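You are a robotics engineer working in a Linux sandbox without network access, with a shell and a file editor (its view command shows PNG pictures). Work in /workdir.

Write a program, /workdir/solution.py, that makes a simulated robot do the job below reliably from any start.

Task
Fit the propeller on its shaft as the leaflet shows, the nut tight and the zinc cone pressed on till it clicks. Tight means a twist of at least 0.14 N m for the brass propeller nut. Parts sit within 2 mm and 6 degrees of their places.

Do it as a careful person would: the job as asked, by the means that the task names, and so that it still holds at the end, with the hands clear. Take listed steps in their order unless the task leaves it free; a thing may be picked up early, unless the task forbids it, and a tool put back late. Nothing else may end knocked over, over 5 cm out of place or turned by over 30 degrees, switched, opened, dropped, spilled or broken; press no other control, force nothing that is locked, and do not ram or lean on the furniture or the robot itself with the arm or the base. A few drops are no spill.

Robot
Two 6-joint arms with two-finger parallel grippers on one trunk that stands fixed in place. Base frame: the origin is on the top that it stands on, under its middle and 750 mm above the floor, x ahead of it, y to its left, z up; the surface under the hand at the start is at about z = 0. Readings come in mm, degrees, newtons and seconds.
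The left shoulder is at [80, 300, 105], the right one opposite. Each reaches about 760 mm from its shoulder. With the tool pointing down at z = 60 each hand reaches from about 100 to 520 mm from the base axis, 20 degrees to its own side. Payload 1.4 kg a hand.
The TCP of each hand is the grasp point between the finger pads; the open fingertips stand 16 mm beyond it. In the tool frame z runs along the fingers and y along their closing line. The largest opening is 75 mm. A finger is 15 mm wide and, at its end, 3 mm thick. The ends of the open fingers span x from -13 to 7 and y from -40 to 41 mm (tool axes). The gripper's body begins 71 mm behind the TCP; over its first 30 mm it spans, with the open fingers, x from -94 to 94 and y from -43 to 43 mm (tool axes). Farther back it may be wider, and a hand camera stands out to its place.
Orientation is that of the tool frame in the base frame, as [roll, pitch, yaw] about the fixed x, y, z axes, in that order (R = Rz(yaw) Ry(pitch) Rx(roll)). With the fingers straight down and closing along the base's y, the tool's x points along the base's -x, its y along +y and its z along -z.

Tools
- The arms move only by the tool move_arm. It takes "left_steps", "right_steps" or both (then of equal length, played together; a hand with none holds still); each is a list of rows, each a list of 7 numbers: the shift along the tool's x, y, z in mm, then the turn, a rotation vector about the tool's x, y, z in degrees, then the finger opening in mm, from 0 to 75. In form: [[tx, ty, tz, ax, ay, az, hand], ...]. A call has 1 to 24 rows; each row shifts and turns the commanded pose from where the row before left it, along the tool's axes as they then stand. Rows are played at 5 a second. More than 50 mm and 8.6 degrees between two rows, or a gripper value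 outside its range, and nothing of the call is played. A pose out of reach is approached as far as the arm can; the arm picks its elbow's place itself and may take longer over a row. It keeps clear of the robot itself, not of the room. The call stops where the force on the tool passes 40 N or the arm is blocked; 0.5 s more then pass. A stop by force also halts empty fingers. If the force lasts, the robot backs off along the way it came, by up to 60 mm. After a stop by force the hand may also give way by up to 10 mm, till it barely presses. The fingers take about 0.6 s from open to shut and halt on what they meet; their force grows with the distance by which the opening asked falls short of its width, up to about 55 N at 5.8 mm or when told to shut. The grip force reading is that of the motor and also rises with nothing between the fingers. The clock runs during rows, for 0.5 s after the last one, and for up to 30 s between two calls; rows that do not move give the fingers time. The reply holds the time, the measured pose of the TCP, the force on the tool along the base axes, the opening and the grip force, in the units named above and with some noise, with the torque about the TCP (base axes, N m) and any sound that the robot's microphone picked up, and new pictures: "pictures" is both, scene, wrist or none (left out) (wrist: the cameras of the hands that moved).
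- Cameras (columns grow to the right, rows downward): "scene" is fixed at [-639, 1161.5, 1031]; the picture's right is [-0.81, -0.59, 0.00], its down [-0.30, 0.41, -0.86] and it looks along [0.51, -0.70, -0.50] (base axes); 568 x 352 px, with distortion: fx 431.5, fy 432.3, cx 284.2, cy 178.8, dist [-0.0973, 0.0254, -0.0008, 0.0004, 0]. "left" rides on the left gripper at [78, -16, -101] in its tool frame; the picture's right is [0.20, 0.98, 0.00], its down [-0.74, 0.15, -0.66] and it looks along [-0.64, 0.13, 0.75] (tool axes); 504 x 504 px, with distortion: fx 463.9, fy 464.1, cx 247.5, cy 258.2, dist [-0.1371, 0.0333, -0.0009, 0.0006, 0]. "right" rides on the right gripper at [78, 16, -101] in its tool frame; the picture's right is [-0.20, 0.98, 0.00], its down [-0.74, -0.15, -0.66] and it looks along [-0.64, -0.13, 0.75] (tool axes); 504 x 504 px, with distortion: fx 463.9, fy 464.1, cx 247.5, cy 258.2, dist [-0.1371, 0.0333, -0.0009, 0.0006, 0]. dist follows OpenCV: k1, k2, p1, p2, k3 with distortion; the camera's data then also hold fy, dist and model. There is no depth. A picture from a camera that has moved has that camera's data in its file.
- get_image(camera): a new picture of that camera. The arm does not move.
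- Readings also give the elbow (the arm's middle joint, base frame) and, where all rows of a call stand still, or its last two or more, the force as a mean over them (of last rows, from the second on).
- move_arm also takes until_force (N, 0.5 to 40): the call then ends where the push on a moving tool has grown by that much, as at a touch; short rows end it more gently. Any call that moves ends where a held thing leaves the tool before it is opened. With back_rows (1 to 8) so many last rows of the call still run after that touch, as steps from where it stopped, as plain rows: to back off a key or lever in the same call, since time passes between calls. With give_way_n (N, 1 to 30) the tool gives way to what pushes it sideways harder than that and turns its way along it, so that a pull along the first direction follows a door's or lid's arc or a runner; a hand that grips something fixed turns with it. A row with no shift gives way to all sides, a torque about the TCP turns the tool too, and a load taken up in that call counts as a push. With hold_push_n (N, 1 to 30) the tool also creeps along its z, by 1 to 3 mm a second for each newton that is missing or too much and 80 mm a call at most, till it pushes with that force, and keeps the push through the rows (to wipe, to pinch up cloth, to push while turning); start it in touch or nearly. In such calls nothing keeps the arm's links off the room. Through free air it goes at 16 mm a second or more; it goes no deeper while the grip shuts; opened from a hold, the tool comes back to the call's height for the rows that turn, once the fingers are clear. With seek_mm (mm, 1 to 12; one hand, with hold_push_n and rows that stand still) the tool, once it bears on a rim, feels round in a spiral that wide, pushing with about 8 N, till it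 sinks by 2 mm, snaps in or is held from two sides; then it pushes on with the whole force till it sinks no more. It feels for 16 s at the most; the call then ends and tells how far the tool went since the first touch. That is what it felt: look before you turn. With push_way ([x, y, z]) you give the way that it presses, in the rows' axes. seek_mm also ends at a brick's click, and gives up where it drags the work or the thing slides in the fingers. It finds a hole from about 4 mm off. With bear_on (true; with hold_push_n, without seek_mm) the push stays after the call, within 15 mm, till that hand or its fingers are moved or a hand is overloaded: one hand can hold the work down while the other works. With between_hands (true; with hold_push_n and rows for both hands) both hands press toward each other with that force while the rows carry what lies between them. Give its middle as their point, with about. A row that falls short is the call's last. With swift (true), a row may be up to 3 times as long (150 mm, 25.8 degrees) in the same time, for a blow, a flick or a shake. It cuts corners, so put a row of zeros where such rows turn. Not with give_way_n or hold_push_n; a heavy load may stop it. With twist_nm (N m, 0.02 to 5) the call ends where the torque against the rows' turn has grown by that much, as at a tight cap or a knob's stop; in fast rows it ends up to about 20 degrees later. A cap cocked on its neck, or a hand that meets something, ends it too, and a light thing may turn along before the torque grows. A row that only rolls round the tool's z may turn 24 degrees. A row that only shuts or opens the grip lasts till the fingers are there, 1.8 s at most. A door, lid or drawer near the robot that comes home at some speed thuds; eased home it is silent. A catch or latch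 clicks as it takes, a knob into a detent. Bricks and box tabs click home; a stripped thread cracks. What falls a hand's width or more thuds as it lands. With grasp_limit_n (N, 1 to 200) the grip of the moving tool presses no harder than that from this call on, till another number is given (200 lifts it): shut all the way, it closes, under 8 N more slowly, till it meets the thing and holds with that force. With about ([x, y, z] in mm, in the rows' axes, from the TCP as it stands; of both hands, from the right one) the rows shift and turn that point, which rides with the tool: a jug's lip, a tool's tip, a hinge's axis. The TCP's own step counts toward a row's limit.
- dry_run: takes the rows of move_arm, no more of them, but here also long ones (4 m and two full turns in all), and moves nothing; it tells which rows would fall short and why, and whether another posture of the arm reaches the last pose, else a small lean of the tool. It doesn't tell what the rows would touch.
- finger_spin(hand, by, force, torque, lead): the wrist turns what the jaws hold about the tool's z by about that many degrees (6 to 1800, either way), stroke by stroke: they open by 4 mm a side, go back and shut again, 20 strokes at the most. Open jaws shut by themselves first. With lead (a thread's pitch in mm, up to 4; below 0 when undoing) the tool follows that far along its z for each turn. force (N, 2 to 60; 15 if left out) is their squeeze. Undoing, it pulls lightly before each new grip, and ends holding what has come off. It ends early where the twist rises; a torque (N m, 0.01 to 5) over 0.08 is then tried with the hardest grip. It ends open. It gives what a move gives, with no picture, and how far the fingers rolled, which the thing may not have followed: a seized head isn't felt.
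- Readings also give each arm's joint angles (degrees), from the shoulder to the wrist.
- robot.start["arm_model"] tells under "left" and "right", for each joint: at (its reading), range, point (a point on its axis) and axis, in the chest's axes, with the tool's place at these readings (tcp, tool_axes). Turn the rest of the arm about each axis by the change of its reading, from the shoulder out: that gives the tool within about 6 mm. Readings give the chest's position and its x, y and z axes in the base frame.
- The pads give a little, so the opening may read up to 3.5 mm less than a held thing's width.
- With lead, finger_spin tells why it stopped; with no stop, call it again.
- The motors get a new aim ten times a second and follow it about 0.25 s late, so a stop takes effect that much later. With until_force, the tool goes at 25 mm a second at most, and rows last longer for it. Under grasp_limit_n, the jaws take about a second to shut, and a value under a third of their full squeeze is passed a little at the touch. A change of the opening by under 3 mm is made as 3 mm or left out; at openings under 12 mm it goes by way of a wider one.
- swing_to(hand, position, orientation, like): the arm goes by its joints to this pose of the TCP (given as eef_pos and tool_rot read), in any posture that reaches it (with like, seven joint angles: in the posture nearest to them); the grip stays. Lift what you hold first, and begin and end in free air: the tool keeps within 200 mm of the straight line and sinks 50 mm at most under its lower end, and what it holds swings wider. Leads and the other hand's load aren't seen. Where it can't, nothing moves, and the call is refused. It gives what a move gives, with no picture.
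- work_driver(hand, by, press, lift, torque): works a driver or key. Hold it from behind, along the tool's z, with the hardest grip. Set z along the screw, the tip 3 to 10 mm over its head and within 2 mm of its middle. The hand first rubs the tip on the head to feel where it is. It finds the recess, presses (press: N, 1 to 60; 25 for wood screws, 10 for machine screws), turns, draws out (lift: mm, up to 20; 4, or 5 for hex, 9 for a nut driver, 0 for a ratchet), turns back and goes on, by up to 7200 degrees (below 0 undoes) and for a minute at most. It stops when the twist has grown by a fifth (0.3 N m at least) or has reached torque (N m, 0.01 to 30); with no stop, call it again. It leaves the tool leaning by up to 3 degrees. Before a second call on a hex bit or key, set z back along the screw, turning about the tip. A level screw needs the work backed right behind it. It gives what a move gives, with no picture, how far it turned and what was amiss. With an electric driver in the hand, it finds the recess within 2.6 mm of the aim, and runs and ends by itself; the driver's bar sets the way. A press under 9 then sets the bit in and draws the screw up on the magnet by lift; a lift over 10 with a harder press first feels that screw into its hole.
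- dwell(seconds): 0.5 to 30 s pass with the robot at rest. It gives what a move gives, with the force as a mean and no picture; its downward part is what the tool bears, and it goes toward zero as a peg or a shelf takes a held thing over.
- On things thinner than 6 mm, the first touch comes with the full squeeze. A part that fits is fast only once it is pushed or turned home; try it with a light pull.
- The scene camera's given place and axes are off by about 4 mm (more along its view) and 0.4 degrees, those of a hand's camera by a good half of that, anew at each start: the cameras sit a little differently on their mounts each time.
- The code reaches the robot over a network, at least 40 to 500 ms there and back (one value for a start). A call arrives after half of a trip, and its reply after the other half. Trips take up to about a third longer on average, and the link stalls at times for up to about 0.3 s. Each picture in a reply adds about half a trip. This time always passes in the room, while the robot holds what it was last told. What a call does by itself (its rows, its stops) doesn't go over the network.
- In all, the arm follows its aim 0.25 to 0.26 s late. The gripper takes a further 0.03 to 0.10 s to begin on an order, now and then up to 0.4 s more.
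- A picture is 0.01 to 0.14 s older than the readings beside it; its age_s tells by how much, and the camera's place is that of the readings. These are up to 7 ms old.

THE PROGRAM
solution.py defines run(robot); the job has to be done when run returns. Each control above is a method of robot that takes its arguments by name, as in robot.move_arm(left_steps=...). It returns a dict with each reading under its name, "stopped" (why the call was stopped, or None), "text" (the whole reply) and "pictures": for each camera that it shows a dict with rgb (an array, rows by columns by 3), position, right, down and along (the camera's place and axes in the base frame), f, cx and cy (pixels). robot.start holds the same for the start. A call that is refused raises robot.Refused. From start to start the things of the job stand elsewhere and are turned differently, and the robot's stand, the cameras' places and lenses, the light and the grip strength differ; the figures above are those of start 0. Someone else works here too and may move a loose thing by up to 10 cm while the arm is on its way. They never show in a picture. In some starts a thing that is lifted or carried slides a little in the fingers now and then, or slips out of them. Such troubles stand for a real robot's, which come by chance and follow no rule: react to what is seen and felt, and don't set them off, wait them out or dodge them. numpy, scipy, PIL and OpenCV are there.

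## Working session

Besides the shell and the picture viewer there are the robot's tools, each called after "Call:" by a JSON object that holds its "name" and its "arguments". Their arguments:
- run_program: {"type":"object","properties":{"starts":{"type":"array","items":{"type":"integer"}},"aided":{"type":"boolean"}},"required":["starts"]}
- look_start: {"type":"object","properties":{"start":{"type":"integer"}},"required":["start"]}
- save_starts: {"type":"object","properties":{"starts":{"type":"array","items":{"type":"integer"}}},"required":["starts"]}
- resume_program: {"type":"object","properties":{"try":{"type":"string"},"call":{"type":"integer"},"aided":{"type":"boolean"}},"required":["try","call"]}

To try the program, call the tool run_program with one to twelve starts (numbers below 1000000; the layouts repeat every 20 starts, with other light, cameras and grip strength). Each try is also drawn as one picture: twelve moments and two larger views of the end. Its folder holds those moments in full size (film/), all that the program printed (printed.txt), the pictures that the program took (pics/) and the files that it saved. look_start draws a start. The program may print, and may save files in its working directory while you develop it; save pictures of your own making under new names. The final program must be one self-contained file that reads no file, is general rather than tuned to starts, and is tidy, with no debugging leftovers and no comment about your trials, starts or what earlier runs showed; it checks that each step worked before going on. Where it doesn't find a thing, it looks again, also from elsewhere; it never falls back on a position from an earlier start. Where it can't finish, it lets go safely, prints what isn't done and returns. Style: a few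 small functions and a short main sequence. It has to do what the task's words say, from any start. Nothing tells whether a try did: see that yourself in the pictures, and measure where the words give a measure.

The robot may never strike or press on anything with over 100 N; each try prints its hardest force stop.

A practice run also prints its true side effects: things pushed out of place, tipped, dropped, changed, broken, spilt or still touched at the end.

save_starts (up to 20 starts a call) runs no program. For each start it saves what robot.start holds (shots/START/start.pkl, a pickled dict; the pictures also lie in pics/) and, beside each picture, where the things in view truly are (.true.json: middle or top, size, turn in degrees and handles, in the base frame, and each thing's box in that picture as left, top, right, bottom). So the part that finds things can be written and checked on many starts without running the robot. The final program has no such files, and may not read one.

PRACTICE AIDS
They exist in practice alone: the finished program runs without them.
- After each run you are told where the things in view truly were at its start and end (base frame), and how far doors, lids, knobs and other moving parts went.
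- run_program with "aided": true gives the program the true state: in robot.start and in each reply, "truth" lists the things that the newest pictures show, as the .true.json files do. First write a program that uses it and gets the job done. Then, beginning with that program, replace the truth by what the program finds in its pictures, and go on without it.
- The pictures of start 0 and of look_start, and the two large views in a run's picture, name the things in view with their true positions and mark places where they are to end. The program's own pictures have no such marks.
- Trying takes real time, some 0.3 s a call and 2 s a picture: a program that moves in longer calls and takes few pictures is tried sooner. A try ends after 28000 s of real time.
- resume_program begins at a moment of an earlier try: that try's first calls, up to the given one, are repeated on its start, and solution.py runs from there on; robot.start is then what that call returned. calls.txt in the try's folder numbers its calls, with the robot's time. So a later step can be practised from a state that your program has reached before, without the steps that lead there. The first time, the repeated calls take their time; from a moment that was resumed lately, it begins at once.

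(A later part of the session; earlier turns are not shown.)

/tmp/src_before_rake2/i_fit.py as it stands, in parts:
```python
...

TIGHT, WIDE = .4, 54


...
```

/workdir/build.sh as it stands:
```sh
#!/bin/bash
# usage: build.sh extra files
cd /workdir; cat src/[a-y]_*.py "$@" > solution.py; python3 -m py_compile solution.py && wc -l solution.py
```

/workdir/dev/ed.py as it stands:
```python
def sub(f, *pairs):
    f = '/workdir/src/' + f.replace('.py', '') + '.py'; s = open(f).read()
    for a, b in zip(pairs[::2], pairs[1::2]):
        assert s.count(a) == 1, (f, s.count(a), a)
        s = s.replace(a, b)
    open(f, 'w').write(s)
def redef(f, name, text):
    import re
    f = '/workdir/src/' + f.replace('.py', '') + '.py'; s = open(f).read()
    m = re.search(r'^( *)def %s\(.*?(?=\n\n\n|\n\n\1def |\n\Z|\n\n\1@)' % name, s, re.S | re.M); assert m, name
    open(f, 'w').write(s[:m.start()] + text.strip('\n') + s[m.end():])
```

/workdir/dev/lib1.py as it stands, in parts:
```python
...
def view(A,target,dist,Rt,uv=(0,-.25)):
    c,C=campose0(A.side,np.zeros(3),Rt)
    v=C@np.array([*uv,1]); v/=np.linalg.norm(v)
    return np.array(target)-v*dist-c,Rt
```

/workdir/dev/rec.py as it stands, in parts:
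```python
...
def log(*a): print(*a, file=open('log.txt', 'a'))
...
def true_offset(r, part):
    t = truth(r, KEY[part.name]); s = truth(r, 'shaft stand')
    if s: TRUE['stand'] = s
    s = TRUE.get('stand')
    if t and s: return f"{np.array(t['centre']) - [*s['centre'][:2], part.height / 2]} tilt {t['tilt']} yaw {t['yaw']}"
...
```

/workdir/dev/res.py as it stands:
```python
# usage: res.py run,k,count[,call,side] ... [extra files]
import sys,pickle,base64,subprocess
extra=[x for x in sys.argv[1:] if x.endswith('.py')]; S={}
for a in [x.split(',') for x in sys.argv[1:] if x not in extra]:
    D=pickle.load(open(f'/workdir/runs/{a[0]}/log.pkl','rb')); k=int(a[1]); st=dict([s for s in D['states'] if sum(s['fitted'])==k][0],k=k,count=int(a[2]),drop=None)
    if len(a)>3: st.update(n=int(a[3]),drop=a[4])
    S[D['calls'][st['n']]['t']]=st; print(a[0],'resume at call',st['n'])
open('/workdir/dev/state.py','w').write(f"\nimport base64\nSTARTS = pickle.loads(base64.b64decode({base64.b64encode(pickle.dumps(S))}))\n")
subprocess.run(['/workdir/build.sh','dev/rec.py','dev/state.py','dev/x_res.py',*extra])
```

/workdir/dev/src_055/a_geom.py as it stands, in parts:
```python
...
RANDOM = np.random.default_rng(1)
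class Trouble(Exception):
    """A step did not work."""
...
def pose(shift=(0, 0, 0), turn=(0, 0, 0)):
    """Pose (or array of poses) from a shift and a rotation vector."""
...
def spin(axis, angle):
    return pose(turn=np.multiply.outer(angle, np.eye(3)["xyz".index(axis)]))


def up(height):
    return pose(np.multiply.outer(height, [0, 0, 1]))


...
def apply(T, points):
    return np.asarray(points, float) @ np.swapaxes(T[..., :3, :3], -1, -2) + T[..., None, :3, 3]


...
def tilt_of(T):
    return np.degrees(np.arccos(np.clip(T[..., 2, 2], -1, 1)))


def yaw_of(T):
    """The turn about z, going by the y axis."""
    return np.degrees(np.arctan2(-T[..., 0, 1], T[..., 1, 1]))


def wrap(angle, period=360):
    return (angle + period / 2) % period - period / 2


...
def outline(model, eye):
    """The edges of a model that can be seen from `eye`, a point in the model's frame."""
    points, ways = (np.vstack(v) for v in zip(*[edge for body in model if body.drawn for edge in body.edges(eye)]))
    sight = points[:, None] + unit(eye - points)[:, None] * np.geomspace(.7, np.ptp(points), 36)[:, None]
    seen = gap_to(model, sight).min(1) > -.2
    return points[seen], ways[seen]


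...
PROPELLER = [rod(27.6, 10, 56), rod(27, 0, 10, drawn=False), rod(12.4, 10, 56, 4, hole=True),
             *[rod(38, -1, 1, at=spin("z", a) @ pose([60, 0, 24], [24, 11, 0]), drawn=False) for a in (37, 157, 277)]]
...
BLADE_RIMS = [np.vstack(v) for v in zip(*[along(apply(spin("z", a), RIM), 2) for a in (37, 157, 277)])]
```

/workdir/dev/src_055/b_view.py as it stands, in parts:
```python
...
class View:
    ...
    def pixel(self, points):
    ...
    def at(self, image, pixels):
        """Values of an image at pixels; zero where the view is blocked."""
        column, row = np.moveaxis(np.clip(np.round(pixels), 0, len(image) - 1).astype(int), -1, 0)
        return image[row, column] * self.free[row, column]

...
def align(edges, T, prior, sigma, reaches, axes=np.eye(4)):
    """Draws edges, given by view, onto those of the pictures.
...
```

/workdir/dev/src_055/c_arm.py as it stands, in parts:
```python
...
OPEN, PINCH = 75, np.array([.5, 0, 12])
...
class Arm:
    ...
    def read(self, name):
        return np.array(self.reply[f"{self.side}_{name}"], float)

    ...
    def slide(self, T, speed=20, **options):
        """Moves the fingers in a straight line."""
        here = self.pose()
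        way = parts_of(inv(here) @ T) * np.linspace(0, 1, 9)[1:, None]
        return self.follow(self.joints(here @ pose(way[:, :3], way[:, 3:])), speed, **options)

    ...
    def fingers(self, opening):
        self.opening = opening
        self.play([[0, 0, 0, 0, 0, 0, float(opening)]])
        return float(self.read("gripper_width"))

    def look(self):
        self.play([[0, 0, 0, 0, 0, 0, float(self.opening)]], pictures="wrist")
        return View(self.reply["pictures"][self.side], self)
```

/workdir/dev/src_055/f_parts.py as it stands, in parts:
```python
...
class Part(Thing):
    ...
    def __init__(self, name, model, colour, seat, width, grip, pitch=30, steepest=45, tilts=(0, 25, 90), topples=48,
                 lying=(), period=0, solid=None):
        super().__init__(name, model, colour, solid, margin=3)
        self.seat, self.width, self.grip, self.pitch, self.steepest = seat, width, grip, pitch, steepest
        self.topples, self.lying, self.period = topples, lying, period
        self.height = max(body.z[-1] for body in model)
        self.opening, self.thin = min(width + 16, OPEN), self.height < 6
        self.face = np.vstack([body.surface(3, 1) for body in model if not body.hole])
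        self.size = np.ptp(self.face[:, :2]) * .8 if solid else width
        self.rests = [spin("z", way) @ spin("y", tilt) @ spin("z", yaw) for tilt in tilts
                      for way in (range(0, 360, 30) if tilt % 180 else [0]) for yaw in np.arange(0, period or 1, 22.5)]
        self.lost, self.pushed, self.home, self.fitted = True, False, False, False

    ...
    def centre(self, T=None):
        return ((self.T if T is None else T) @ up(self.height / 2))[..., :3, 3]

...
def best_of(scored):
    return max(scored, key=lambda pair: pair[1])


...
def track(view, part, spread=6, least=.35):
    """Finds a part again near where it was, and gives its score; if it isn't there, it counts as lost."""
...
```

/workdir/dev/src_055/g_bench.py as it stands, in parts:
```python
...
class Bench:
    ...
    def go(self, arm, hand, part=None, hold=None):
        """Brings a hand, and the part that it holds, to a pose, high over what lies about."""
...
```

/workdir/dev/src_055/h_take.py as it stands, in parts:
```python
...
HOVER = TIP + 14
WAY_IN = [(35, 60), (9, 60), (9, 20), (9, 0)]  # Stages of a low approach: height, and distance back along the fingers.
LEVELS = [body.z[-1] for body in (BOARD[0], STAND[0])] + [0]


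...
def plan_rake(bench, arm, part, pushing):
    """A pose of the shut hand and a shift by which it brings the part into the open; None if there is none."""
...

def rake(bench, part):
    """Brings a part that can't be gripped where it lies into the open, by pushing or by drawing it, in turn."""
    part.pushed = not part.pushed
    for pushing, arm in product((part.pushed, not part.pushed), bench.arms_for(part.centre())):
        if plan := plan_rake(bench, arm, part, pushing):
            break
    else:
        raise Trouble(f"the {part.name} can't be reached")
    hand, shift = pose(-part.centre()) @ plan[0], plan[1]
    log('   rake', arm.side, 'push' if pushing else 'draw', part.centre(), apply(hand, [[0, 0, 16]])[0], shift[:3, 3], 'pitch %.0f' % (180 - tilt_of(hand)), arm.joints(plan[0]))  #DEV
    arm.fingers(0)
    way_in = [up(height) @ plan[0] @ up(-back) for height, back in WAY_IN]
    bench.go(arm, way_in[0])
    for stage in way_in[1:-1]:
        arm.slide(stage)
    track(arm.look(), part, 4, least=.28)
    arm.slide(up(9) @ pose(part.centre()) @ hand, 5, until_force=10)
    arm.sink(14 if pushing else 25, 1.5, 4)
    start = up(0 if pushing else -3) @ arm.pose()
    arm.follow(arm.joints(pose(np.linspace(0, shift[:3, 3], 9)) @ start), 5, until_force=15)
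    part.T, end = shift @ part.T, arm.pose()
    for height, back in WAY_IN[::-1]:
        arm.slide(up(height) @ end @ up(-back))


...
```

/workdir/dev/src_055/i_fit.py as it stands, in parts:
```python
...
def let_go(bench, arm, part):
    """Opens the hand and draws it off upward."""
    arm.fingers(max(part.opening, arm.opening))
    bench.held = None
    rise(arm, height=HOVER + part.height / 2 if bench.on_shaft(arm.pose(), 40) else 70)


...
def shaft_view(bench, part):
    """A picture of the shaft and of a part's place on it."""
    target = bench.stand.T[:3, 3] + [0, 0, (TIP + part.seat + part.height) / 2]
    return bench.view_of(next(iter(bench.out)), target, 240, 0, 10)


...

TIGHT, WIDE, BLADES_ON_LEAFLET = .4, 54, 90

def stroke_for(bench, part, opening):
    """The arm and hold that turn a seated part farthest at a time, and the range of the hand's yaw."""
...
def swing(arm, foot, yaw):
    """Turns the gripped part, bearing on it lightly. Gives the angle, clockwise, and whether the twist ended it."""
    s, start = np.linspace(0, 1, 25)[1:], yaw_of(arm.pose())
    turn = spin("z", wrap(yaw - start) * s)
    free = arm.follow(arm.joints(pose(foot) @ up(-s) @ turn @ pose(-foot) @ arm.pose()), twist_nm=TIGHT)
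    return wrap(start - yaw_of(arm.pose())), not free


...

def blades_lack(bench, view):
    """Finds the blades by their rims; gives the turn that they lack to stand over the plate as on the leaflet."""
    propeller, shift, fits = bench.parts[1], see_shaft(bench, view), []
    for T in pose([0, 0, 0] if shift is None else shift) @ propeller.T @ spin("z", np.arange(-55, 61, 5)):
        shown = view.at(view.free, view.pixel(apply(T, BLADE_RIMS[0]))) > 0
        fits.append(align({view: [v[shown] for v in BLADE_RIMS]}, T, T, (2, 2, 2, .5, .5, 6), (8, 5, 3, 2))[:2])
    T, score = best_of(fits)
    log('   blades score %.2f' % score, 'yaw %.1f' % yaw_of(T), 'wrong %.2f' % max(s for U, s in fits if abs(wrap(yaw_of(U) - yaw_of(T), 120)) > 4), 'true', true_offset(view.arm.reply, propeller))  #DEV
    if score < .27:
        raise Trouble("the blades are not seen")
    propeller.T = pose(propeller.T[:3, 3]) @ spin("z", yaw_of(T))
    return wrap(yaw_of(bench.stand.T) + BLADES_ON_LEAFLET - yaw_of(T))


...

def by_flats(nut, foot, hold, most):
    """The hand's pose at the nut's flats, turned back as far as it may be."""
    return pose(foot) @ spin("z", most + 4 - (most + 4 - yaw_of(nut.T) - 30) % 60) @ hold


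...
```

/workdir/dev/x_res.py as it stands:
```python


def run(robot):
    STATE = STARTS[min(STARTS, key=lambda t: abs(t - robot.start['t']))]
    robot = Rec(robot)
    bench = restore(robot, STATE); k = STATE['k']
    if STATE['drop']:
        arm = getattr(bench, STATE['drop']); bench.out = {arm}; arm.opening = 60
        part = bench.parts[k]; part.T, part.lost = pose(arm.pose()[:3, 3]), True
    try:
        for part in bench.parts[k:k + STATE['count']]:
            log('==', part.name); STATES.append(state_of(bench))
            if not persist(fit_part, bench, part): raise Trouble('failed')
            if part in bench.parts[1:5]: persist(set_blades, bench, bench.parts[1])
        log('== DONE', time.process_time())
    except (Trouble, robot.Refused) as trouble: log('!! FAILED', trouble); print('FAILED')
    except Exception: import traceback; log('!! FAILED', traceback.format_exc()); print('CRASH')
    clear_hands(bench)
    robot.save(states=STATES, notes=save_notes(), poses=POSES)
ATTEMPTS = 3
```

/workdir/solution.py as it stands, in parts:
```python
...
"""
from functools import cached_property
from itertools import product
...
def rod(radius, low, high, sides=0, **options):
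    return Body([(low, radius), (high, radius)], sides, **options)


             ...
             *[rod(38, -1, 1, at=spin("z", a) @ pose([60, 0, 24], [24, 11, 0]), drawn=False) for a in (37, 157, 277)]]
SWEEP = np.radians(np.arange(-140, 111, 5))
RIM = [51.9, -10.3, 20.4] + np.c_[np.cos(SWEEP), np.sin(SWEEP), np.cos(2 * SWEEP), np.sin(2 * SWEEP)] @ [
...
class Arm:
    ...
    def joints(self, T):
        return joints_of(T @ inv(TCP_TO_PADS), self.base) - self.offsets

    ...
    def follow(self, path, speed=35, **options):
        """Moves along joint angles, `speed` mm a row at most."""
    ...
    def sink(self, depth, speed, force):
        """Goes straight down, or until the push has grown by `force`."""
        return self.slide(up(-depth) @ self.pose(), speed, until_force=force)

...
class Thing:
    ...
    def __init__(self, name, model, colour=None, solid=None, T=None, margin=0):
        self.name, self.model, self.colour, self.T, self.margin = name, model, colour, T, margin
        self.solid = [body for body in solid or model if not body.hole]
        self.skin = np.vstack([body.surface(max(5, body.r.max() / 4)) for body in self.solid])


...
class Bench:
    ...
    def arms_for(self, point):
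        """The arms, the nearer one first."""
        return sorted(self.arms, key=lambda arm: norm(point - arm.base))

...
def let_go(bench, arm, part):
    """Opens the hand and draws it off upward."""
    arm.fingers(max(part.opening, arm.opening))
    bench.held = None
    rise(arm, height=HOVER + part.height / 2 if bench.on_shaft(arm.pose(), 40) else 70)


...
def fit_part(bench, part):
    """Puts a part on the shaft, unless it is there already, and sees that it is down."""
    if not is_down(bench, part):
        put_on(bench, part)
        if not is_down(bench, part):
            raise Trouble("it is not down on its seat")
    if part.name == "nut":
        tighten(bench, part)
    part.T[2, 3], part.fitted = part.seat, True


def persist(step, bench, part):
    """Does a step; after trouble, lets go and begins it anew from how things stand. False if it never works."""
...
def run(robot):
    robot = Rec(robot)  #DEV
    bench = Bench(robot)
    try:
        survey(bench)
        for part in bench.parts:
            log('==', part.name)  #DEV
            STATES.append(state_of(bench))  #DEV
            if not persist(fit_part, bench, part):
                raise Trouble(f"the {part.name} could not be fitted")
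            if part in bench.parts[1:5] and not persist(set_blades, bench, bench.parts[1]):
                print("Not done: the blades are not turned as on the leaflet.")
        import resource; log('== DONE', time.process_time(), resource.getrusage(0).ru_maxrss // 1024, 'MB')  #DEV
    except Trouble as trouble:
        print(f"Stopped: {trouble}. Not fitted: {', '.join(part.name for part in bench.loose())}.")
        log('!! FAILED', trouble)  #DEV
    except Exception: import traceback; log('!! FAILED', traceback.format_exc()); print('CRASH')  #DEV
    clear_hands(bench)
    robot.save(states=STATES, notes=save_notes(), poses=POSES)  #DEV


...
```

```bash
cd /workdir && cat dev/ed.py && cat > /tmp/e1.py <<'EOF'
exec(open('/workdir/dev/ed.py').read())
s=open('/workdir/src/i_fit.py').read()
a=s.index('def blades_lack('); b=s.index('def by_flats(')
new='''def see_blades(view, propeller):
    """Updates the turn of the seated propeller from its hub and blades; gives its foot as it is seen in the view."""
    fits = []
    for T in propeller.T @ spin("z", np.arange(-55, 61, 5)):
        shown = view.at(view.free, view.pixel(apply(T, BLADE_RIMS[0]))) > 0
        rims = [v[shown] for v in BLADE_RIMS]
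        edges = [np.vstack(v) for v in zip(rims, view.outline(PROPELLER[:1], T))]
        T = align({view: edges}, T, T, (4, 4, 2, .5, .5, 6), (12, 8, 5, 3, 2))[0]
        fits.append(align({view: rims}, T, T, (.1, .1, .1, .1, .1, .3), [2])[:2])
    T, score = best_of(fits)
    log('   blades score %.2f' % score, 'yaw %.1f' % yaw_of(T), T[:3, 3] - propeller.T[:3, 3], 'wrong %.2f' % max(s for U, s in fits if abs(wrap(yaw_of(U) - yaw_of(T), 120)) > 4), 'true', true_offset(view.arm.reply, propeller), TRUE['stand']['yaw'])  #DEV
    if score < .27:
        raise Trouble("the blades are not seen")
    propeller.T = pose(propeller.T[:3, 3]) @ spin("z", yaw_of(T))
    propeller.fill(HUB_AND_BLADES)
    return T[:3, 3]


def turn_blades(bench, propeller, yaw):
    """Turns the seated propeller by its hub."""
    see_blades(shaft_view(bench, propeller), propeller)
    if abs(wrap(yaw - yaw_of(propeller.T))) < 2.5:
        return
    arm, hold, least, most = stroke_for(bench, propeller, OPEN)
    log('   strokes', arm.side, 'pitch %.0f' % (180 - tilt_of(hold)), least, most)  #DEV
    middle, arm.opening = (least + most) / 2, OPEN
    bench.go(arm, up(50) @ pose(propeller.T[:3, 3]) @ spin("z", middle) @ hold)
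    for stroke in range(8):
        arm.slide(up(12) @ pose(propeller.T[:3, 3]) @ spin("z", middle) @ hold)
        foot = see_blades(arm.look(), propeller)
        lack = wrap(yaw - yaw_of(propeller.T))
        log('   blades lack %.1f' % lack)  #DEV
        if abs(lack) < 1.5 + stroke / 3:
            return let_go(bench, arm, propeller)
        turn = np.clip(lack, least - most, most - least)
        for height in (12, 0):
            arm.slide(up(height) @ pose(foot) @ spin("z", middle - turn / 2) @ hold, 12, until_force=12)
        arm.fingers(0)
        turned, _ = swing(arm, foot, yaw_of(arm.pose()) + turn)
        log('   turned %.0f of %.0f' % (-turned, turn), arm.read('gripper_width'), arm.read('contact_force'))  #DEV
        propeller.T = propeller.T @ spin("z", -turned)
        arm.fingers(OPEN)
        arm.slide(up(12) @ arm.pose())
    raise Trouble("the blades did not turn as they should")


def set_blades(bench, propeller):
    """Makes the blades stand over the plate as on the leaflet."""
    turn_blades(bench, propeller, yaw_of(bench.stand.T) + BLADES_ON_LEAFLET)


def uncover(bench, part):
    """Turns the blades so that a gap comes over a part that has fallen under them."""
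    propeller, nut, (x, y, _) = bench.parts[1], bench.parts[5], part.centre() - bench.stand.T[:3, 3]
    if not propeller.fitted or nut.fitted or np.hypot(x, y) > 140:
        raise Trouble(f"the {part.name} can't be reached")
    turn = np.degrees(np.arctan2(y, x)) - yaw_of(propeller.T) - BLADE_GAP + RANDOM.uniform(-25, 25)
    log('   uncover', x, y, wrap(turn, 120))  #DEV
    turn_blades(bench, propeller, yaw_of(propeller.T) + wrap(turn, 120))


'''
open('/workdir/src/i_fit.py','w').write(s[:a]+new+s[b:])
sub('i_fit','TIGHT, WIDE, BLADES_ON_LEAFLET = .4, 54, 90','TIGHT, WIDE = .4, 54\nBLADES_ON_LEAFLET, BLADE_GAP = 90, 97')
EOF
python3 /tmp/e1.py; grep -n "TIGHT, WIDE" -A2 src/i_fit.py; grep -n "def restore" -B2 -A16 dev/rec.py; grep -n "def state_of" -A8 dev/rec.py
```

```text
def sub(f, *pairs):
    f = '/workdir/src/' + f.replace('.py', '') + '.py'; s = open(f).read()
    for a, b in zip(pairs[::2], pairs[1::2]):
        assert s.count(a) == 1, (f, s.count(a), a)
        s = s.replace(a, b)
    open(f, 'w').write(s)
def redef(f, name, text):
    import re
    f = '/workdir/src/' + f.replace('.py', '') + '.py'; s = open(f).read()
    m = re.search(r'^( *)def %s\(.*?(?=\n\n\n|\n\n\1def |\n\Z|\n\n\1@)' % name, s, re.S | re.M); assert m, name
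    open(f, 'w').write(s[:m.start()] + text.strip('\n') + s[m.end():])
163:TIGHT, WIDE = .4, 54
164-BLADES_ON_LEAFLET, BLADE_GAP = 90, 97
165-
38-def state_of(bench):
39-    return dict(n=bench.robot.n, arms=[(a.offsets, a.mount, a.cast, a.opening) for a in bench.arms], poses=[None if t.T is None else t.T.copy() for t in (bench.stand, bench.leaflet, *bench.boards.values(), *bench.parts)], fitted=[p.fitted for p in bench.parts], lost=[p.lost for p in bench.parts], out=[a.side for a in bench.out])
40:def restore(robot, st):
41-    global find_mount, colour_cast
42-    find_mount = lambda *a: None; colour_cast = lambda *a: None
43-    robot.start = dict(robot.start); robot.start['pictures'] = {'left': {'rgb': 0}, 'right': {'rgb': 0}}
44-    bench = Bench(robot); bench.unseen = []; robot.n = st["n"]; robot.calls = robot.calls[:1] + [dict(pictures={})] * st["n"]
45-    for a, v in zip(bench.arms, st['arms']): a.offsets, a.mount, a.cast, a.opening = v
46-    for t, T in zip((bench.stand, bench.leaflet, *bench.boards.values(), *bench.parts), st['poses']): t.T = T
47-    for p, f in zip(bench.parts, st['fitted']): p.fitted = f
48-    for p, f in zip(bench.parts, st['lost']): p.lost = f
49-    bench.out = {a for a in bench.arms if a.side in st['out']}
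50-    return bench
38:def state_of(bench):
39-    return dict(n=bench.robot.n, arms=[(a.offsets, a.mount, a.cast, a.opening) for a in bench.arms], poses=[None if t.T is None else t.T.copy() for t in (bench.stand, bench.leaflet, *bench.boards.values(), *bench.parts)], fitted=[p.fitted for p in bench.parts], lost=[p.lost for p in bench.parts], out=[a.side for a in bench.out])
40-def restore(robot, st):
41-    global find_mount, colour_cast
42-    find_mount = lambda *a: None; colour_cast = lambda *a: None
43-    robot.start = dict(robot.start); robot.start['pictures'] = {'left': {'rgb': 0}, 'right': {'rgb': 0}}
44-    bench = Bench(robot); bench.unseen = []; robot.n = st["n"]; robot.calls = robot.calls[:1] + [dict(pictures={})] * st["n"]
45-    for a, v in zip(bench.arms, st['arms']): a.offsets, a.mount, a.cast, a.opening = v
46-    for t, T in zip((bench.stand, bench.leaflet, *bench.boards.values(), *bench.parts), st['poses']): t.T = T
```

```bash
cd /workdir && cat > /tmp/e2.py <<'EOF'
exec(open('/workdir/dev/ed.py').read())
sub('d_plan','''        self.solid = [body for body in solid or model if not body.hole]
''','''        self.fill(solid or model)

    def fill(self, bodies):
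        """Sets the room that it takes."""
        self.solid = [body for body in bodies if not body.hole]
''')
sub('a_geom','''SWEEP = np.radians''','''HUB_AND_BLADES = [rod(28, 0, 56),
                  *[rod(41, -3.5, 2.5, at=spin("z", a) @ pose([59, -1, 23], [21, 10, 0])) for a in (37, 157, 277)]]
SWEEP = np.radians''')
sub('f_parts','self.lost, self.pushed, self.home, self.fitted = True, False, False, False','self.lost, self.home, self.fitted, self.turn = True, False, False, 0')
redef('h_take','rake','''
def rake(bench, part, pushing):
    """Brings a part into the open with the shut fingers, by pushing or by drawing it; False if no hand can."""
    for arm in bench.arms_for(part.centre()):
        if plan := plan_rake(bench, arm, part, pushing):
            break
    else:
        return False
    hand, shift = pose(-part.centre()) @ plan[0], plan[1]
    log('   rake', arm.side, 'push' if pushing else 'draw', part.centre(), apply(hand, [[0, 0, 16]])[0], shift[:3, 3], 'pitch %.0f' % (180 - tilt_of(hand)), arm.joints(plan[0]))  #DEV
    arm.fingers(0)
    way_in = [up(height) @ plan[0] @ up(-back) for height, back in WAY_IN]
    bench.go(arm, way_in[0])
    for stage in way_in[1:-1]:
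        arm.slide(stage)
    track(arm.look(), part, 4, least=.28)
    arm.slide(up(9) @ pose(part.centre()) @ hand, 5, until_force=10)
    arm.sink(14 if pushing else 25, 1.5, 4)
    start = up(0 if pushing else -3) @ arm.pose()
    arm.follow(arm.joints(pose(np.linspace(0, shift[:3, 3], 9)) @ start), 5, until_force=15)
    part.T, end = shift @ part.T, arm.pose()
    for height, back in WAY_IN[::-1]:
        arm.slide(up(height) @ end @ up(-back))
    return True


def make_room(bench, part):
    """Makes room at a part that can't be gripped where it lies; the means for it take turns."""
    means = [partial(rake, pushing=True), partial(rake, pushing=False), uncover]
    for _ in means:
        part.turn += 1
        if means[(part.turn - 1) % len(means)](bench, part):
            return
    raise Trouble(f"the {part.name} can't be reached")
''')
sub('h_take','''            rake(bench, part)
            continue''','''            make_room(bench, part)
            continue''',
'''WAY_IN = [(35, 60), (9, 60), (9, 20), (9, 0)]  # Stages of a low approach: height, and distance back along the fingers.
''','''# Stages of a low approach: height, and distance back along the fingers.
WAY_IN = [(35, 60), (9, 60), (9, 20), (9, 0)]
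''')
sub('a_geom','from functools import cached_property','from functools import cached_property, partial')
redef('i_fit','uncover','''
def uncover(bench, part):
    """Turns the blades so that a gap comes over a part that has fallen under them; False if they can't help."""
    propeller, nut, (x, y, _) = bench.parts[1], bench.parts[5], part.centre() - bench.stand.T[:3, 3]
    if not propeller.fitted or nut.fitted or np.hypot(x, y) > 140:
        return False
    turn = np.degrees(np.arctan2(y, x)) - yaw_of(propeller.T) - BLADE_GAP + RANDOM.uniform(-25, 25)
    log('   uncover', x, y, wrap(turn, 120))  #DEV
    turn_blades(bench, propeller, yaw_of(propeller.T) + wrap(turn, 120))
    return True
''')
sub('i_fit','arm.fingers(max(part.opening, arm.opening))','arm.fingers(max(part.opening, arm.opening or min(arm.read("gripper_width") + 14, OPEN)))')
sub('j_job','''    if part.name == "nut":
        tighten''','''    if part in bench.parts[1:6] and not persist(set_blades, bench, bench.parts[1]):
        print("The blades could not be turned as on the leaflet.")
    if part.name == "nut":
        tighten''',
'''            if part in bench.parts[1:5] and not persist(set_blades, bench, bench.parts[1]):
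                print("Not done: the blades are not turned as on the leaflet.")
''','',
'''    """Puts a part on the shaft, unless it is there already, and sees that it is down."""''',
'''    """Puts a part on the shaft, unless it is there already; sees that it is down and that the blades stand right."""''')
EOF
python3 /tmp/e2.py
sed -i 's/self.turn = True/self.tries = True/' src/f_parts.py; sed -i 's/part\.turn/part.tries/g' src/h_take.py
sed -i '/if part in bench.parts\[1:5\]: persist/d' dev/x_res.py
sed -i "s/^    for p, f in zip(bench.parts, st\['lost'\]): p.lost = f/&\n    if bench.parts[1].fitted: bench.parts[1].fill(HUB_AND_BLADES)/" dev/rec.py
sed -i "s/^    return bench$/    if bench.parts[1].fitted: bench.parts[1].fill(HUB_AND_BLADES)\n    return bench/" dev/core.py
./final.sh; awk 'length>120' solution.py; python3 -m pyflakes solution.py; ls runs | tail -30; cat dev/lg.sh
```

```text
1647 solution.py
045_start127
045_start128
045_start129
046_start130
046_start131
046_start132
046_start133
046_start134
047_start122
048_start135
048_start136
048_start137
048_start138
048_start139
049_start140
049_start141
049_start142
049_start143
049_start144
050_start141
050_start143
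051_start141
052_start145
052_start146
052_start147
052_start148
052_start149
053_start149
054_start149
055_start149
#!/bin/bash
# usage: lg.sh run from [calls]
if [ -n "$3" ]; then sed -n "/$2/,\$p" /workdir/runs/$1/log.txt | grep -v "'pictures'" | sed 's/ -> / /; s/{} //; s/  */ /g; s/stopped in row/STOP/; s/ (.* hand): the force on the tool/ F/' | cut -c1-${4:-170}
else sed -n "/$2/,\$p" /workdir/runs/$1/log.txt | grep -v '^  #[^|]*g [0-9.]*  *$' | sed 's/  */ /g; s/ d\[.*stopped in row/ STOP/; s/ (.* hand): the force on the tool/ F/' | cut -c1-150; fi
python3.13: No module named pyflakes
```

```bash
cd /workdir && grep -h "DROP\|TROUBLE" runs/042_start4/log.txt runs/043_start3/log.txt runs/041_start8/log.txt runs/038_start5/log.txt | head -30; head -c 600 runs/043_start3/calls.txt; ls runs | sed -n '/03[5-9]\|04[0-3]/p' | tr '\n' ' '; python3 dev/res.py 042_start4,2,1,147,right 043_start3,3,1,256,right 041_start8,5,1,332,right 038_start5,3,1,214,right
```

```text
!! TROUBLE stopped in row 4 (right hand): the held thing left the tool; the commanded pose is now the measured one
!! TROUBLE the spacer can't be reached
!! TROUBLE the spacer can't be reached
!! TROUBLE the spacer could not be taken well
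!! TROUBLE the spacer was not found
1 3.4 s move_arm
2 5.4 s move_arm
3 6.8 s move_arm
4 9.1 s move_arm
5 10.1 s move_arm
6 12.3 s move_arm
7 13.2 s move_arm
8 16.1 s move_arm
9 17.0 s move_arm
10 21.0 s move_arm
11 22.0 s move_arm
12 24.9 s move_arm
13 25.9 s move_arm
14 28.7 s move_arm
15 29.7 s move_arm
16 31.6 s move_arm
17 32.6 s move_arm
18 34.1 s move_arm
19 35.1 s move_arm
20 36.9 s move_arm
21 40.1 s move_arm
22 41.1 s move_arm
23 43.4 s move_arm
24 44.4 s move_arm
25 47.6 s move_arm
26 48.6 s move_arm
27 52.9 s move_arm
28 53.9 s move_arm
29 56.9 s move_arm
30 57.9 s move_arm
31 61.1 s move_arm
32 62.1 s move_arm
33 63035_start8 036_start5 037_start5 038_start5 039_start4 040_start3 041_start8 042_start4 043_start3 Traceback (most recent call last):
  File "/workdir/dev/res.py", line 7, in <module>
    S[D['calls'][st['n']]['t']]=st; print(a[0],'resume at call',st['n'])
      ~~~~~~~~~~~~~~~~~~~^^^^^
KeyError: 't'
```

```bash
cd /workdir && sed -i "s/S\[D\['calls'\]\[st\['n'\]\]\['t'\]\]=st/S[D['calls'][st['n']].get('t',D['calls'][0]['t'])]=st/" dev/res.py && python3 dev/res.py 042_start4,2,1,147,right 043_start3,3,1,256,right 041_start8,5,1,332,right 038_start5,3,1,214,right; for r in 042_start4 043_start3 041_start8 038_start5; do echo == $r; dev/lg.sh $r "==" | grep -v "^ *#" | head -14; done
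```

```text
1757 solution.py
042_start4 resume at call 147
043_start3 resume at call 256
041_start8 resume at call 332
038_start5 resume at call 214
== 042_start4
== sleeve
 track lock washer [ 282.2 -164.4 13.5] tilt 3 score 0.65
 found sleeve [281. -77.9 16.1] tilt 79 score 0.58
 track sleeve [280. -79.2 18. ] tilt 79 score 0.54
 track lock washer [ 277.7 -168.5 23.2] tilt 3 score 0.69
 examine sleeve [283.6 -79.9 18. ] tilt 79 score 0.60 [(0.6, 79), (0.6, 79), (0.6, 79)] true [([283.0, -66.0, 16.0], 79)]
 plan sleeve seat_for 0 cost inf 
 plan sleeve seat_for 0 cost inf 
 plan sleeve rest_for 0 cost inf 
 plan sleeve rest_for 0 cost inf 
 rake right [283.6 -79.9 18. ] [-86.9 -23.3 0. ] pitch 8 [ 39.7 9.8 109.3 50.4 -1.4 53.5]
 track sleeve [278.1 -75.2 16.6] tilt 79 score 0.55
 track sleeve [ 202.9 -110.5 18.8] tilt 81 score 0.06
 track lock washer [ 276.6 -166.3 22. ] tilt 2 score 0.62
== 043_start3
== spacer
 shaft [-0.6 -0.4 -0.7] score 0.46
 on shaft spacer [-0.1 0. 0.3 0.3 -0.9 -0. ] score 0.16 true [ 48. -55. 15.] tilt 0 yaw -143.0
 shaft [-0.6 -0.4 -0.7] score 0.46
 on shaft spacer [-0.1 0. 0.3 0.3 -0.9 -0. ] score 0.16 true [ 48. -55. 15.] tilt 0 yaw -143.0
 found spacer [281.1 -43.4 15.3] tilt 31 score 0.35
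 track spacer [300.6 -47.1 29.9] tilt 32 score 0.09
 found spacer [365.3 -29.8 14. ] tilt 2 score 0.35
 examine spacer [359.4 -32.5 16.7] tilt 2 score 0.47 [(0.46, 2), (0.46, 2), (0.46, 2)] true [([353.0, -19.0, 19.0], 0)]
 plan spacer seat_for 0 cost inf 
 plan spacer seat_for 0 cost inf 
 plan spacer rest_for 0 cost inf 
 plan spacer rest_for 0 cost inf 
 rake right [359.4 -32.5 16.7] [-23.3 -86.9 0. ] pitch 52 [ 23.1 35.5 95. 40.3 -51.7 10.8]
== 041_start8
== nut
 shaft [-1.3 -0.2 -0.7] score 0.48
 on shaft nut [-0. 0.1 11.3 -0.1 0.4 5. ] score 0.00 true [145. 58. 0.] tilt 0 yaw 66.0
 shaft [-1.3 -0.2 -0.7] score 0.48
 on shaft nut [ 0.2 -0.7 -4.1 0. -0. -2.3] score 0.00 true [145. 58. 0.] tilt 0 yaw 66.0
 found nut [447.2 108.7 16.1] tilt 2 score 0.56
 track nut [471.2 104.8 5.1] tilt 0 score 0.79
 plan nut seat_for 0 cost inf 
 plan nut seat_for 0 cost inf 
 plan nut rest_for 0 cost inf 
 plan nut rest_for 0 cost inf 
 rake left [471.2 104.8 5.1] [ 0. 70. 0.] pitch 30 [-13.3 22.9 111.1 21.7 17.5 -90.1]
 track nut [471.1 101.1 6.5] tilt 1 score 0.74
 track nut [474.6 169.9 5.3] tilt 0 score 0.79
== 038_start5
== spacer
 shaft [-0.4 -0.2 -1.2] score 0.50
 on shaft spacer [ 0.3 -0.2 -0. 0.3 -0.4 0.6] score 0.20 true [-19. -56. 15.] tilt 180 yaw 8.0
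 shaft [-0.4 -0.2 -1.2] score 0.50
 on shaft spacer [ 0.2 -0.2 -0. -0.1 -0.6 31.1] score 0.21 true [-19. -56. 15.] tilt 180 yaw 8.0
 found spacer [207.5 -11.8 15.7] tilt 2 score 0.42
 track spacer [200.2 -5.6 17.4] tilt 1 score 0.53
 examine spacer [199.8 -4.5 14.5] tilt 2 score 0.49 [(0.49, 2), (0.49, 2), (0.49, 2)] true [([192.0, -4.0, 19.0], 180)]
 plan spacer seat_for 0 cost inf 
 plan spacer seat_for 0 cost inf 
 plan spacer rest_for 0 cost inf 
 plan spacer rest_for 0 cost inf 
!! TROUBLE the spacer can't be reached
 track spacer [200.7 -5.1 17. ] tilt 1 score 0.48
```

Call:
{"name": "resume_program", "arguments": {"try": "038_start5", "call": 214, "aided": true}}

```text
start 5: the program ran to its end; ended at 598 s after 95 calls; force stops 0; side effects: none; picture: runs/056_start5/film.png
truly, at the start (base frame, mm): propeller shaft stand middle [211.0, 52.0, 80.0], turned -69.0 degrees; brass thrust washer middle [422.0, -108.0, 14.0], turned 165.0 degrees; white propeller middle [330.0, 303.0, 37.0], turned -90.0 degrees; orange drive sleeve middle [351.0, -166.0, 36.0], turned 16.0 degrees; steel spacer middle [226.0, -112.0, 13.0], turned -166.0 degrees; dark lock washer middle [296.0, -118.0, 18.0], turned -90.0 degrees; brass propeller nut middle [358.0, -289.0, 15.0], turned -12.0 degrees; zinc nose cone middle [417.0, -284.0, 25.0], turned 10.0 degrees; propeller board middle [327.0, 312.0, 11.0], turned -90.0 degrees; hardware board middle [326.0, -188.0, 11.0], turned -90.0 degrees; propeller leaflet middle [590.0, 60.0, 133.0], turned -89.0 degrees
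truly, at the end (base frame, mm): propeller shaft stand middle [211.0, 52.0, 80.0], turned -69.0 degrees; white propeller middle [214.0, 63.0, 87.0], turned 112.0 degrees; orange drive sleeve middle [211.0, 52.0, 98.0], turned 22.0 degrees; steel spacer middle [211.0, 52.0, 128.0], turned -77.0 degrees; dark lock washer middle [296.0, -118.0, 18.0], turned -90.0 degrees; brass propeller nut middle [358.0, -289.0, 15.0], turned -12.0 degrees; zinc nose cone middle [411.0, -285.0, 25.0], turned 10.0 degrees; propeller board middle [326.0, 312.0, 11.0], turned -90.0 degrees; hardware board middle [326.0, -188.0, 11.0], turned -90.0 degrees; used spark plug middle [260.0, -595.0, 45.0], turned -180.0 degrees; spark plug block middle [224.0, -595.0, 15.0], turned -180.0 degrees; spark plug tester test key middle [384.0, -722.0, 50.0], slid to -0.0 (shut 0.0, open 2.0); plug tester hood middle [468.0, -700.0, 127.0], turned to -0.0 degrees (shut 0.0, open 100.0)
truly, parts that move: plug tester hood turns from 0 (shut) to 100 (open) degrees: -0 at the start, -0 to -0 on the way, -0 at the end; spark plug tester test key slides from 0 (shut) to 2 (open) mm: -0 at the start, -0 to -0 on the way, -0 at the end
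```

```bash
cd /workdir && dev/lg.sh 056_start5 "==" | grep -v "^ *#" | cut -c1-170 | head -70
```

```text
== spacer
 shaft [-0.5 -0.2 -1.4] score 0.51
 on shaft spacer [ 0.2 -0.1 0. 0.4 -0.6 0.4] score 0.21 true [-19. -56. 15.] tilt 180 yaw 8.0
 shaft [-0.5 -0.2 -1.4] score 0.51
 on shaft spacer [ 0.2 -0.1 0. 0.4 -0.6 0.4] score 0.21 true [-19. -56. 15.] tilt 180 yaw 8.0
 track nut [ 362.1 -298.4 15. ] tilt 0 score 0.62
 track cone [ 416.8 -298. 25. ] tilt 4 score 0.72
 found spacer [ 471.5 -227.3 9.8] tilt 17 score 0.38
 track spacer [ 453.9 -239.5 -0.7] tilt 17 score 0.03
 track cone [ 408.6 -298.3 22.6] tilt 0 score 0.66
 track nut [ 358.4 -298. 12.9] tilt 2 score 0.70
 track nut [ 362.5 -296.2 14.9] tilt 1 score 0.86
 track lock washer [ 303.8 -124.3 15.9] tilt 2 score 0.70
 found spacer [286.6 223.7 21.1] tilt 90 score 0.38
 track spacer [293.5 200.1 12.4] tilt 91 score 0.06
 found spacer [215.1 280.2 21.5] tilt 89 score 0.36
 found spacer [216.9 338.9 11.9] tilt 89 score 0.39
 examine spacer [213.8 337.8 15.7] tilt 91 score 0.36 [(0.34, 91), (0.33, 82), (0.29, 88)] true [([192.0, -4.0, 19.0], 180)]
 track lock washer [ 298.3 -125.5 22.6] tilt 2 score 0.74
 found spacer [199.1 -7.5 17.3] tilt 1 score 0.57
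 track spacer [200. -5.9 17.9] tilt 1 score 0.52
 examine spacer [200.9 -6.5 17.9] tilt 2 score 0.49 [(0.49, 2), (0.49, 2), (0.48, 3)] true [([192.0, -4.0, 19.0], 180)]
 plan spacer seat_for 0 cost inf 
 plan spacer seat_for 0 cost inf 
 plan spacer rest_for 0 cost inf 
 plan spacer rest_for 0 cost inf 
 rake right draw [200.9 -6.5 17.9] [-2.9 -1. 3.7] [ 77.9 -45. 0. ] pitch 24 [ 51.8 -0.6 131.9 27.5 -12.6 73. ]
 track spacer [196.8 -5.5 16.3] tilt 0 score 0.04
 found spacer [240.7 -27.8 15.4] tilt 1 score 0.68
 track spacer [241.2 -27.9 16.7] tilt 1 score 0.67
 plan spacer seat_for 16 cost 4.4 ('pitch 40', array([0., 0., 0.]), array([ 55.3, -7.8, 140.7, 6.9, -8.2, -10.2]))
 track spacer [241.6 -29.5 17.4] tilt 1 score 0.65
 track spacer [241. -29.7 17.8] tilt 1 score 0.63
 at grasp, miss [-0.2 -1.5 -0.8]
 in hand spacer [ 0.4 0.1 -1.4 -0.1 0. 0.1] score 0.58
 in hand spacer [-0.1 0.1 0.1 -0.3 -0.3 0.9] score 0.62
 shaft [ 0.1 -3.5 -0.3] score 0.60
 aim spacer [ 0.1 3.1 174.9] yaw 69 true [ 0. 3. 175.] tilt 180 yaw 14.0
 in hand spacer [ 0.1 0. -0.1 -0.1 -0. 0.1] score 0.60
 shaft [ 0.1 -3. -0.2] score 0.55
 aim spacer [ -0.7 -0.7 171.5] yaw 70 true [ 0. -1. 171.] tilt 180 yaw 14.0
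 over [0, 0] [ 0.1 0.4 39.7] true [ 1. 0. 163.] tilt 179 yaw 14.0
 then [ 0.9 1.6 -12.1] true [ 2. 1. 148.] tilt 179 yaw 14.0
 height 0.8 of -0.1 true [ 1. 1. 124.] tilt 179 yaw 15.0
 shaft [ 0. -0.4 -1.5] score 0.43
 on shaft spacer [ 0. -0.1 0.7 -0.1 1. -1.1] score 0.65 true [ 1. 0. 124.] tilt 180 yaw 14.0
 blades score 0.76 yaw -68.1 [ 0.4 -0.8 -1.1] wrong 0.09 true [-10. 2. 59.] tilt 0 yaw -157.0 -69.0
 strokes left pitch 20 -116.92356867909143 3.0764313209085614
 blades score 0.42 yaw -67.8 [1.5 2.6 0.1] wrong 0.10 true [-10. 2. 59.] tilt 0 yaw -157.0 -69.0
 blades lack -92.4
 turned -92 of -92 52.5 [-2.3 0.1 0.2]
 blades score 0.60 yaw -159.6 [0.9 3.1 0.6] wrong 0.11 true [ 3. 11. 59.] tilt 0 yaw 112.0 -69.0
 blades lack -0.7
== DONE 28.79681776
```

Call:
{"name": "resume_program", "arguments": {"try": "040_start3", "call": 256, "aided": true}}

```text
start 3: the program ran to its end; ended at 601 s after 60 calls; force stops 0; side effects: none; picture: runs/057_start3/film.png
truly, at the start (base frame, mm): propeller shaft stand middle [305.0, 35.0, 80.0], turned 16.0 degrees; brass thrust washer middle [219.0, -136.0, 14.0], turned -154.0 degrees; white propeller middle [319.0, 266.0, 37.0], turned -90.0 degrees; orange drive sleeve middle [496.0, -231.0, 16.0], turned -88.0 degrees; steel spacer middle [364.0, -152.0, 13.0], turned -158.0 degrees; dark lock washer middle [285.0, -155.0, 18.0], turned -90.0 degrees; brass propeller nut middle [402.0, -355.0, 11.0], turned 87.0 degrees; zinc nose cone middle [339.0, -227.0, 25.0], turned 172.0 degrees; propeller board middle [315.0, 275.0, 11.0], turned -90.0 degrees; hardware board middle [315.0, -225.0, 11.0], turned -90.0 degrees; propeller leaflet middle [576.0, 12.0, 133.0], turned -89.0 degrees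; used spark plug middle [260.0, -645.0, 45.0], turned -180.0 degrees; used spark plug middle [224.0, -645.0, 45.0], turned -180.0 degrees; spark plug block middle [224.0, -645.0, 15.0], turned -180.0 degrees
truly, at the end (base frame, mm): propeller shaft stand middle [305.0, 36.0, 80.0], turned 16.0 degrees; white propeller middle [296.0, 39.0, 87.0], turned -164.0 degrees; orange drive sleeve middle [305.0, 36.0, 98.0], turned -74.0 degrees; steel spacer middle [305.0, 35.0, 128.0], turned 53.0 degrees; dark lock washer middle [285.0, -154.0, 18.0], turned -90.0 degrees; brass propeller nut middle [402.0, -355.0, 11.0], turned 86.0 degrees; zinc nose cone middle [339.0, -226.0, 25.0], turned 172.0 degrees; hardware board middle [315.0, -224.0, 11.0], turned -90.0 degrees; propeller board middle [315.0, 275.0, 11.0], turned -90.0 degrees; used spark plug middle [224.0, -645.0, 45.0], turned -180.0 degrees; used spark plug middle [260.0, -645.0, 45.0], turned -180.0 degrees; spark plug block middle [224.0, -645.0, 15.0], turned -180.0 degrees
truly, parts that move: plug tester hood turns from 0 (shut) to 100 (open) degrees: -0 at the start, -0 to -0 on the way, -0 at the end
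```

```bash
cd /workdir && dev/lg.sh 057_start3 "==" | grep -v "^ *#" | cut -c1-150 | grep -v "track\|shaft\|in hand" | head -30; for d in runs/0[2-5]*; do n=$(cat $d/log.txt $d/printed.txt 2>/dev/null | grep -c "left the tool"); [ $n -gt 0 ] && echo $d $n; done; ls runs | wc -l
```

```text
== spacer
 found spacer [361.2 -30.9 16.1] tilt 1 score 0.55
 examine spacer [359.7 -30.3 14.7] tilt 2 score 0.57 [(0.57, 2), (0.57, 2), (0.56, 2)] true [([353.0, -19.0, 19.0], 0)]
 plan spacer seat_for 0 cost inf 
 plan spacer seat_for 0 cost inf 
 plan spacer rest_for 34 cost 6.0 ('pitch 25', array([0., 0., 0.]), array([ 27.8, 28.2, 99.9, 47.9, -24.5, 96.8]))
 at grasp, miss [ 1. -0.2 -3.5]
 aim spacer [ -0.3 0.7 174.8] yaw 169 true [ -1. 0. 175.] tilt 1 yaw 97.0
 aim spacer [ 1.8 0.9 173.3] yaw 171 true [ 1. 0. 174.] tilt 0 yaw 98.0
 over [0, 0] [-0. -0.6 38. ] true [ 1. -2. 162.] tilt 1 yaw 98.0
 then [-0.3 -0.1 -8.6] true [ 1. -1. 152.] tilt 1 yaw 98.0
 height 0.7 of -0.1 true [ 1. -1. 125.] tilt 1 yaw 98.0
 blades score 0.77 yaw -32.5 [ 0.8 -0.9 -0.3] wrong 0.10 true [-10. -5. 59.] tilt 0 yaw -120.0 16.0
 strokes left pitch 30 -106.996811663669 13.003188336330993
 blades score 0.42 yaw -32.1 [-0.8 1.7 -0.5] wrong 0.15 true [-10. -5. 59.] tilt 0 yaw -120.0 16.0
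 blades lack -44.8
 turned -44 of -45 52.8 [-1.7 0.6 1. ]
 blades score 0.39 yaw -76.5 [-0.8 0.9 -0.3] wrong 0.13 true [-9. 3. 59.] tilt 0 yaw -164.0 16.0
 blades lack -0.4
== DONE 10.462030999
runs/020_start14 3
runs/021_start14 3
runs/025_start16 6
runs/026_start0 6
runs/032_start3 3
runs/042_start4 3
runs/044_start121 6
runs/045_start128 3
runs/048_start135 6
runs/052_start149 2
runs/053_start149 6
126
```

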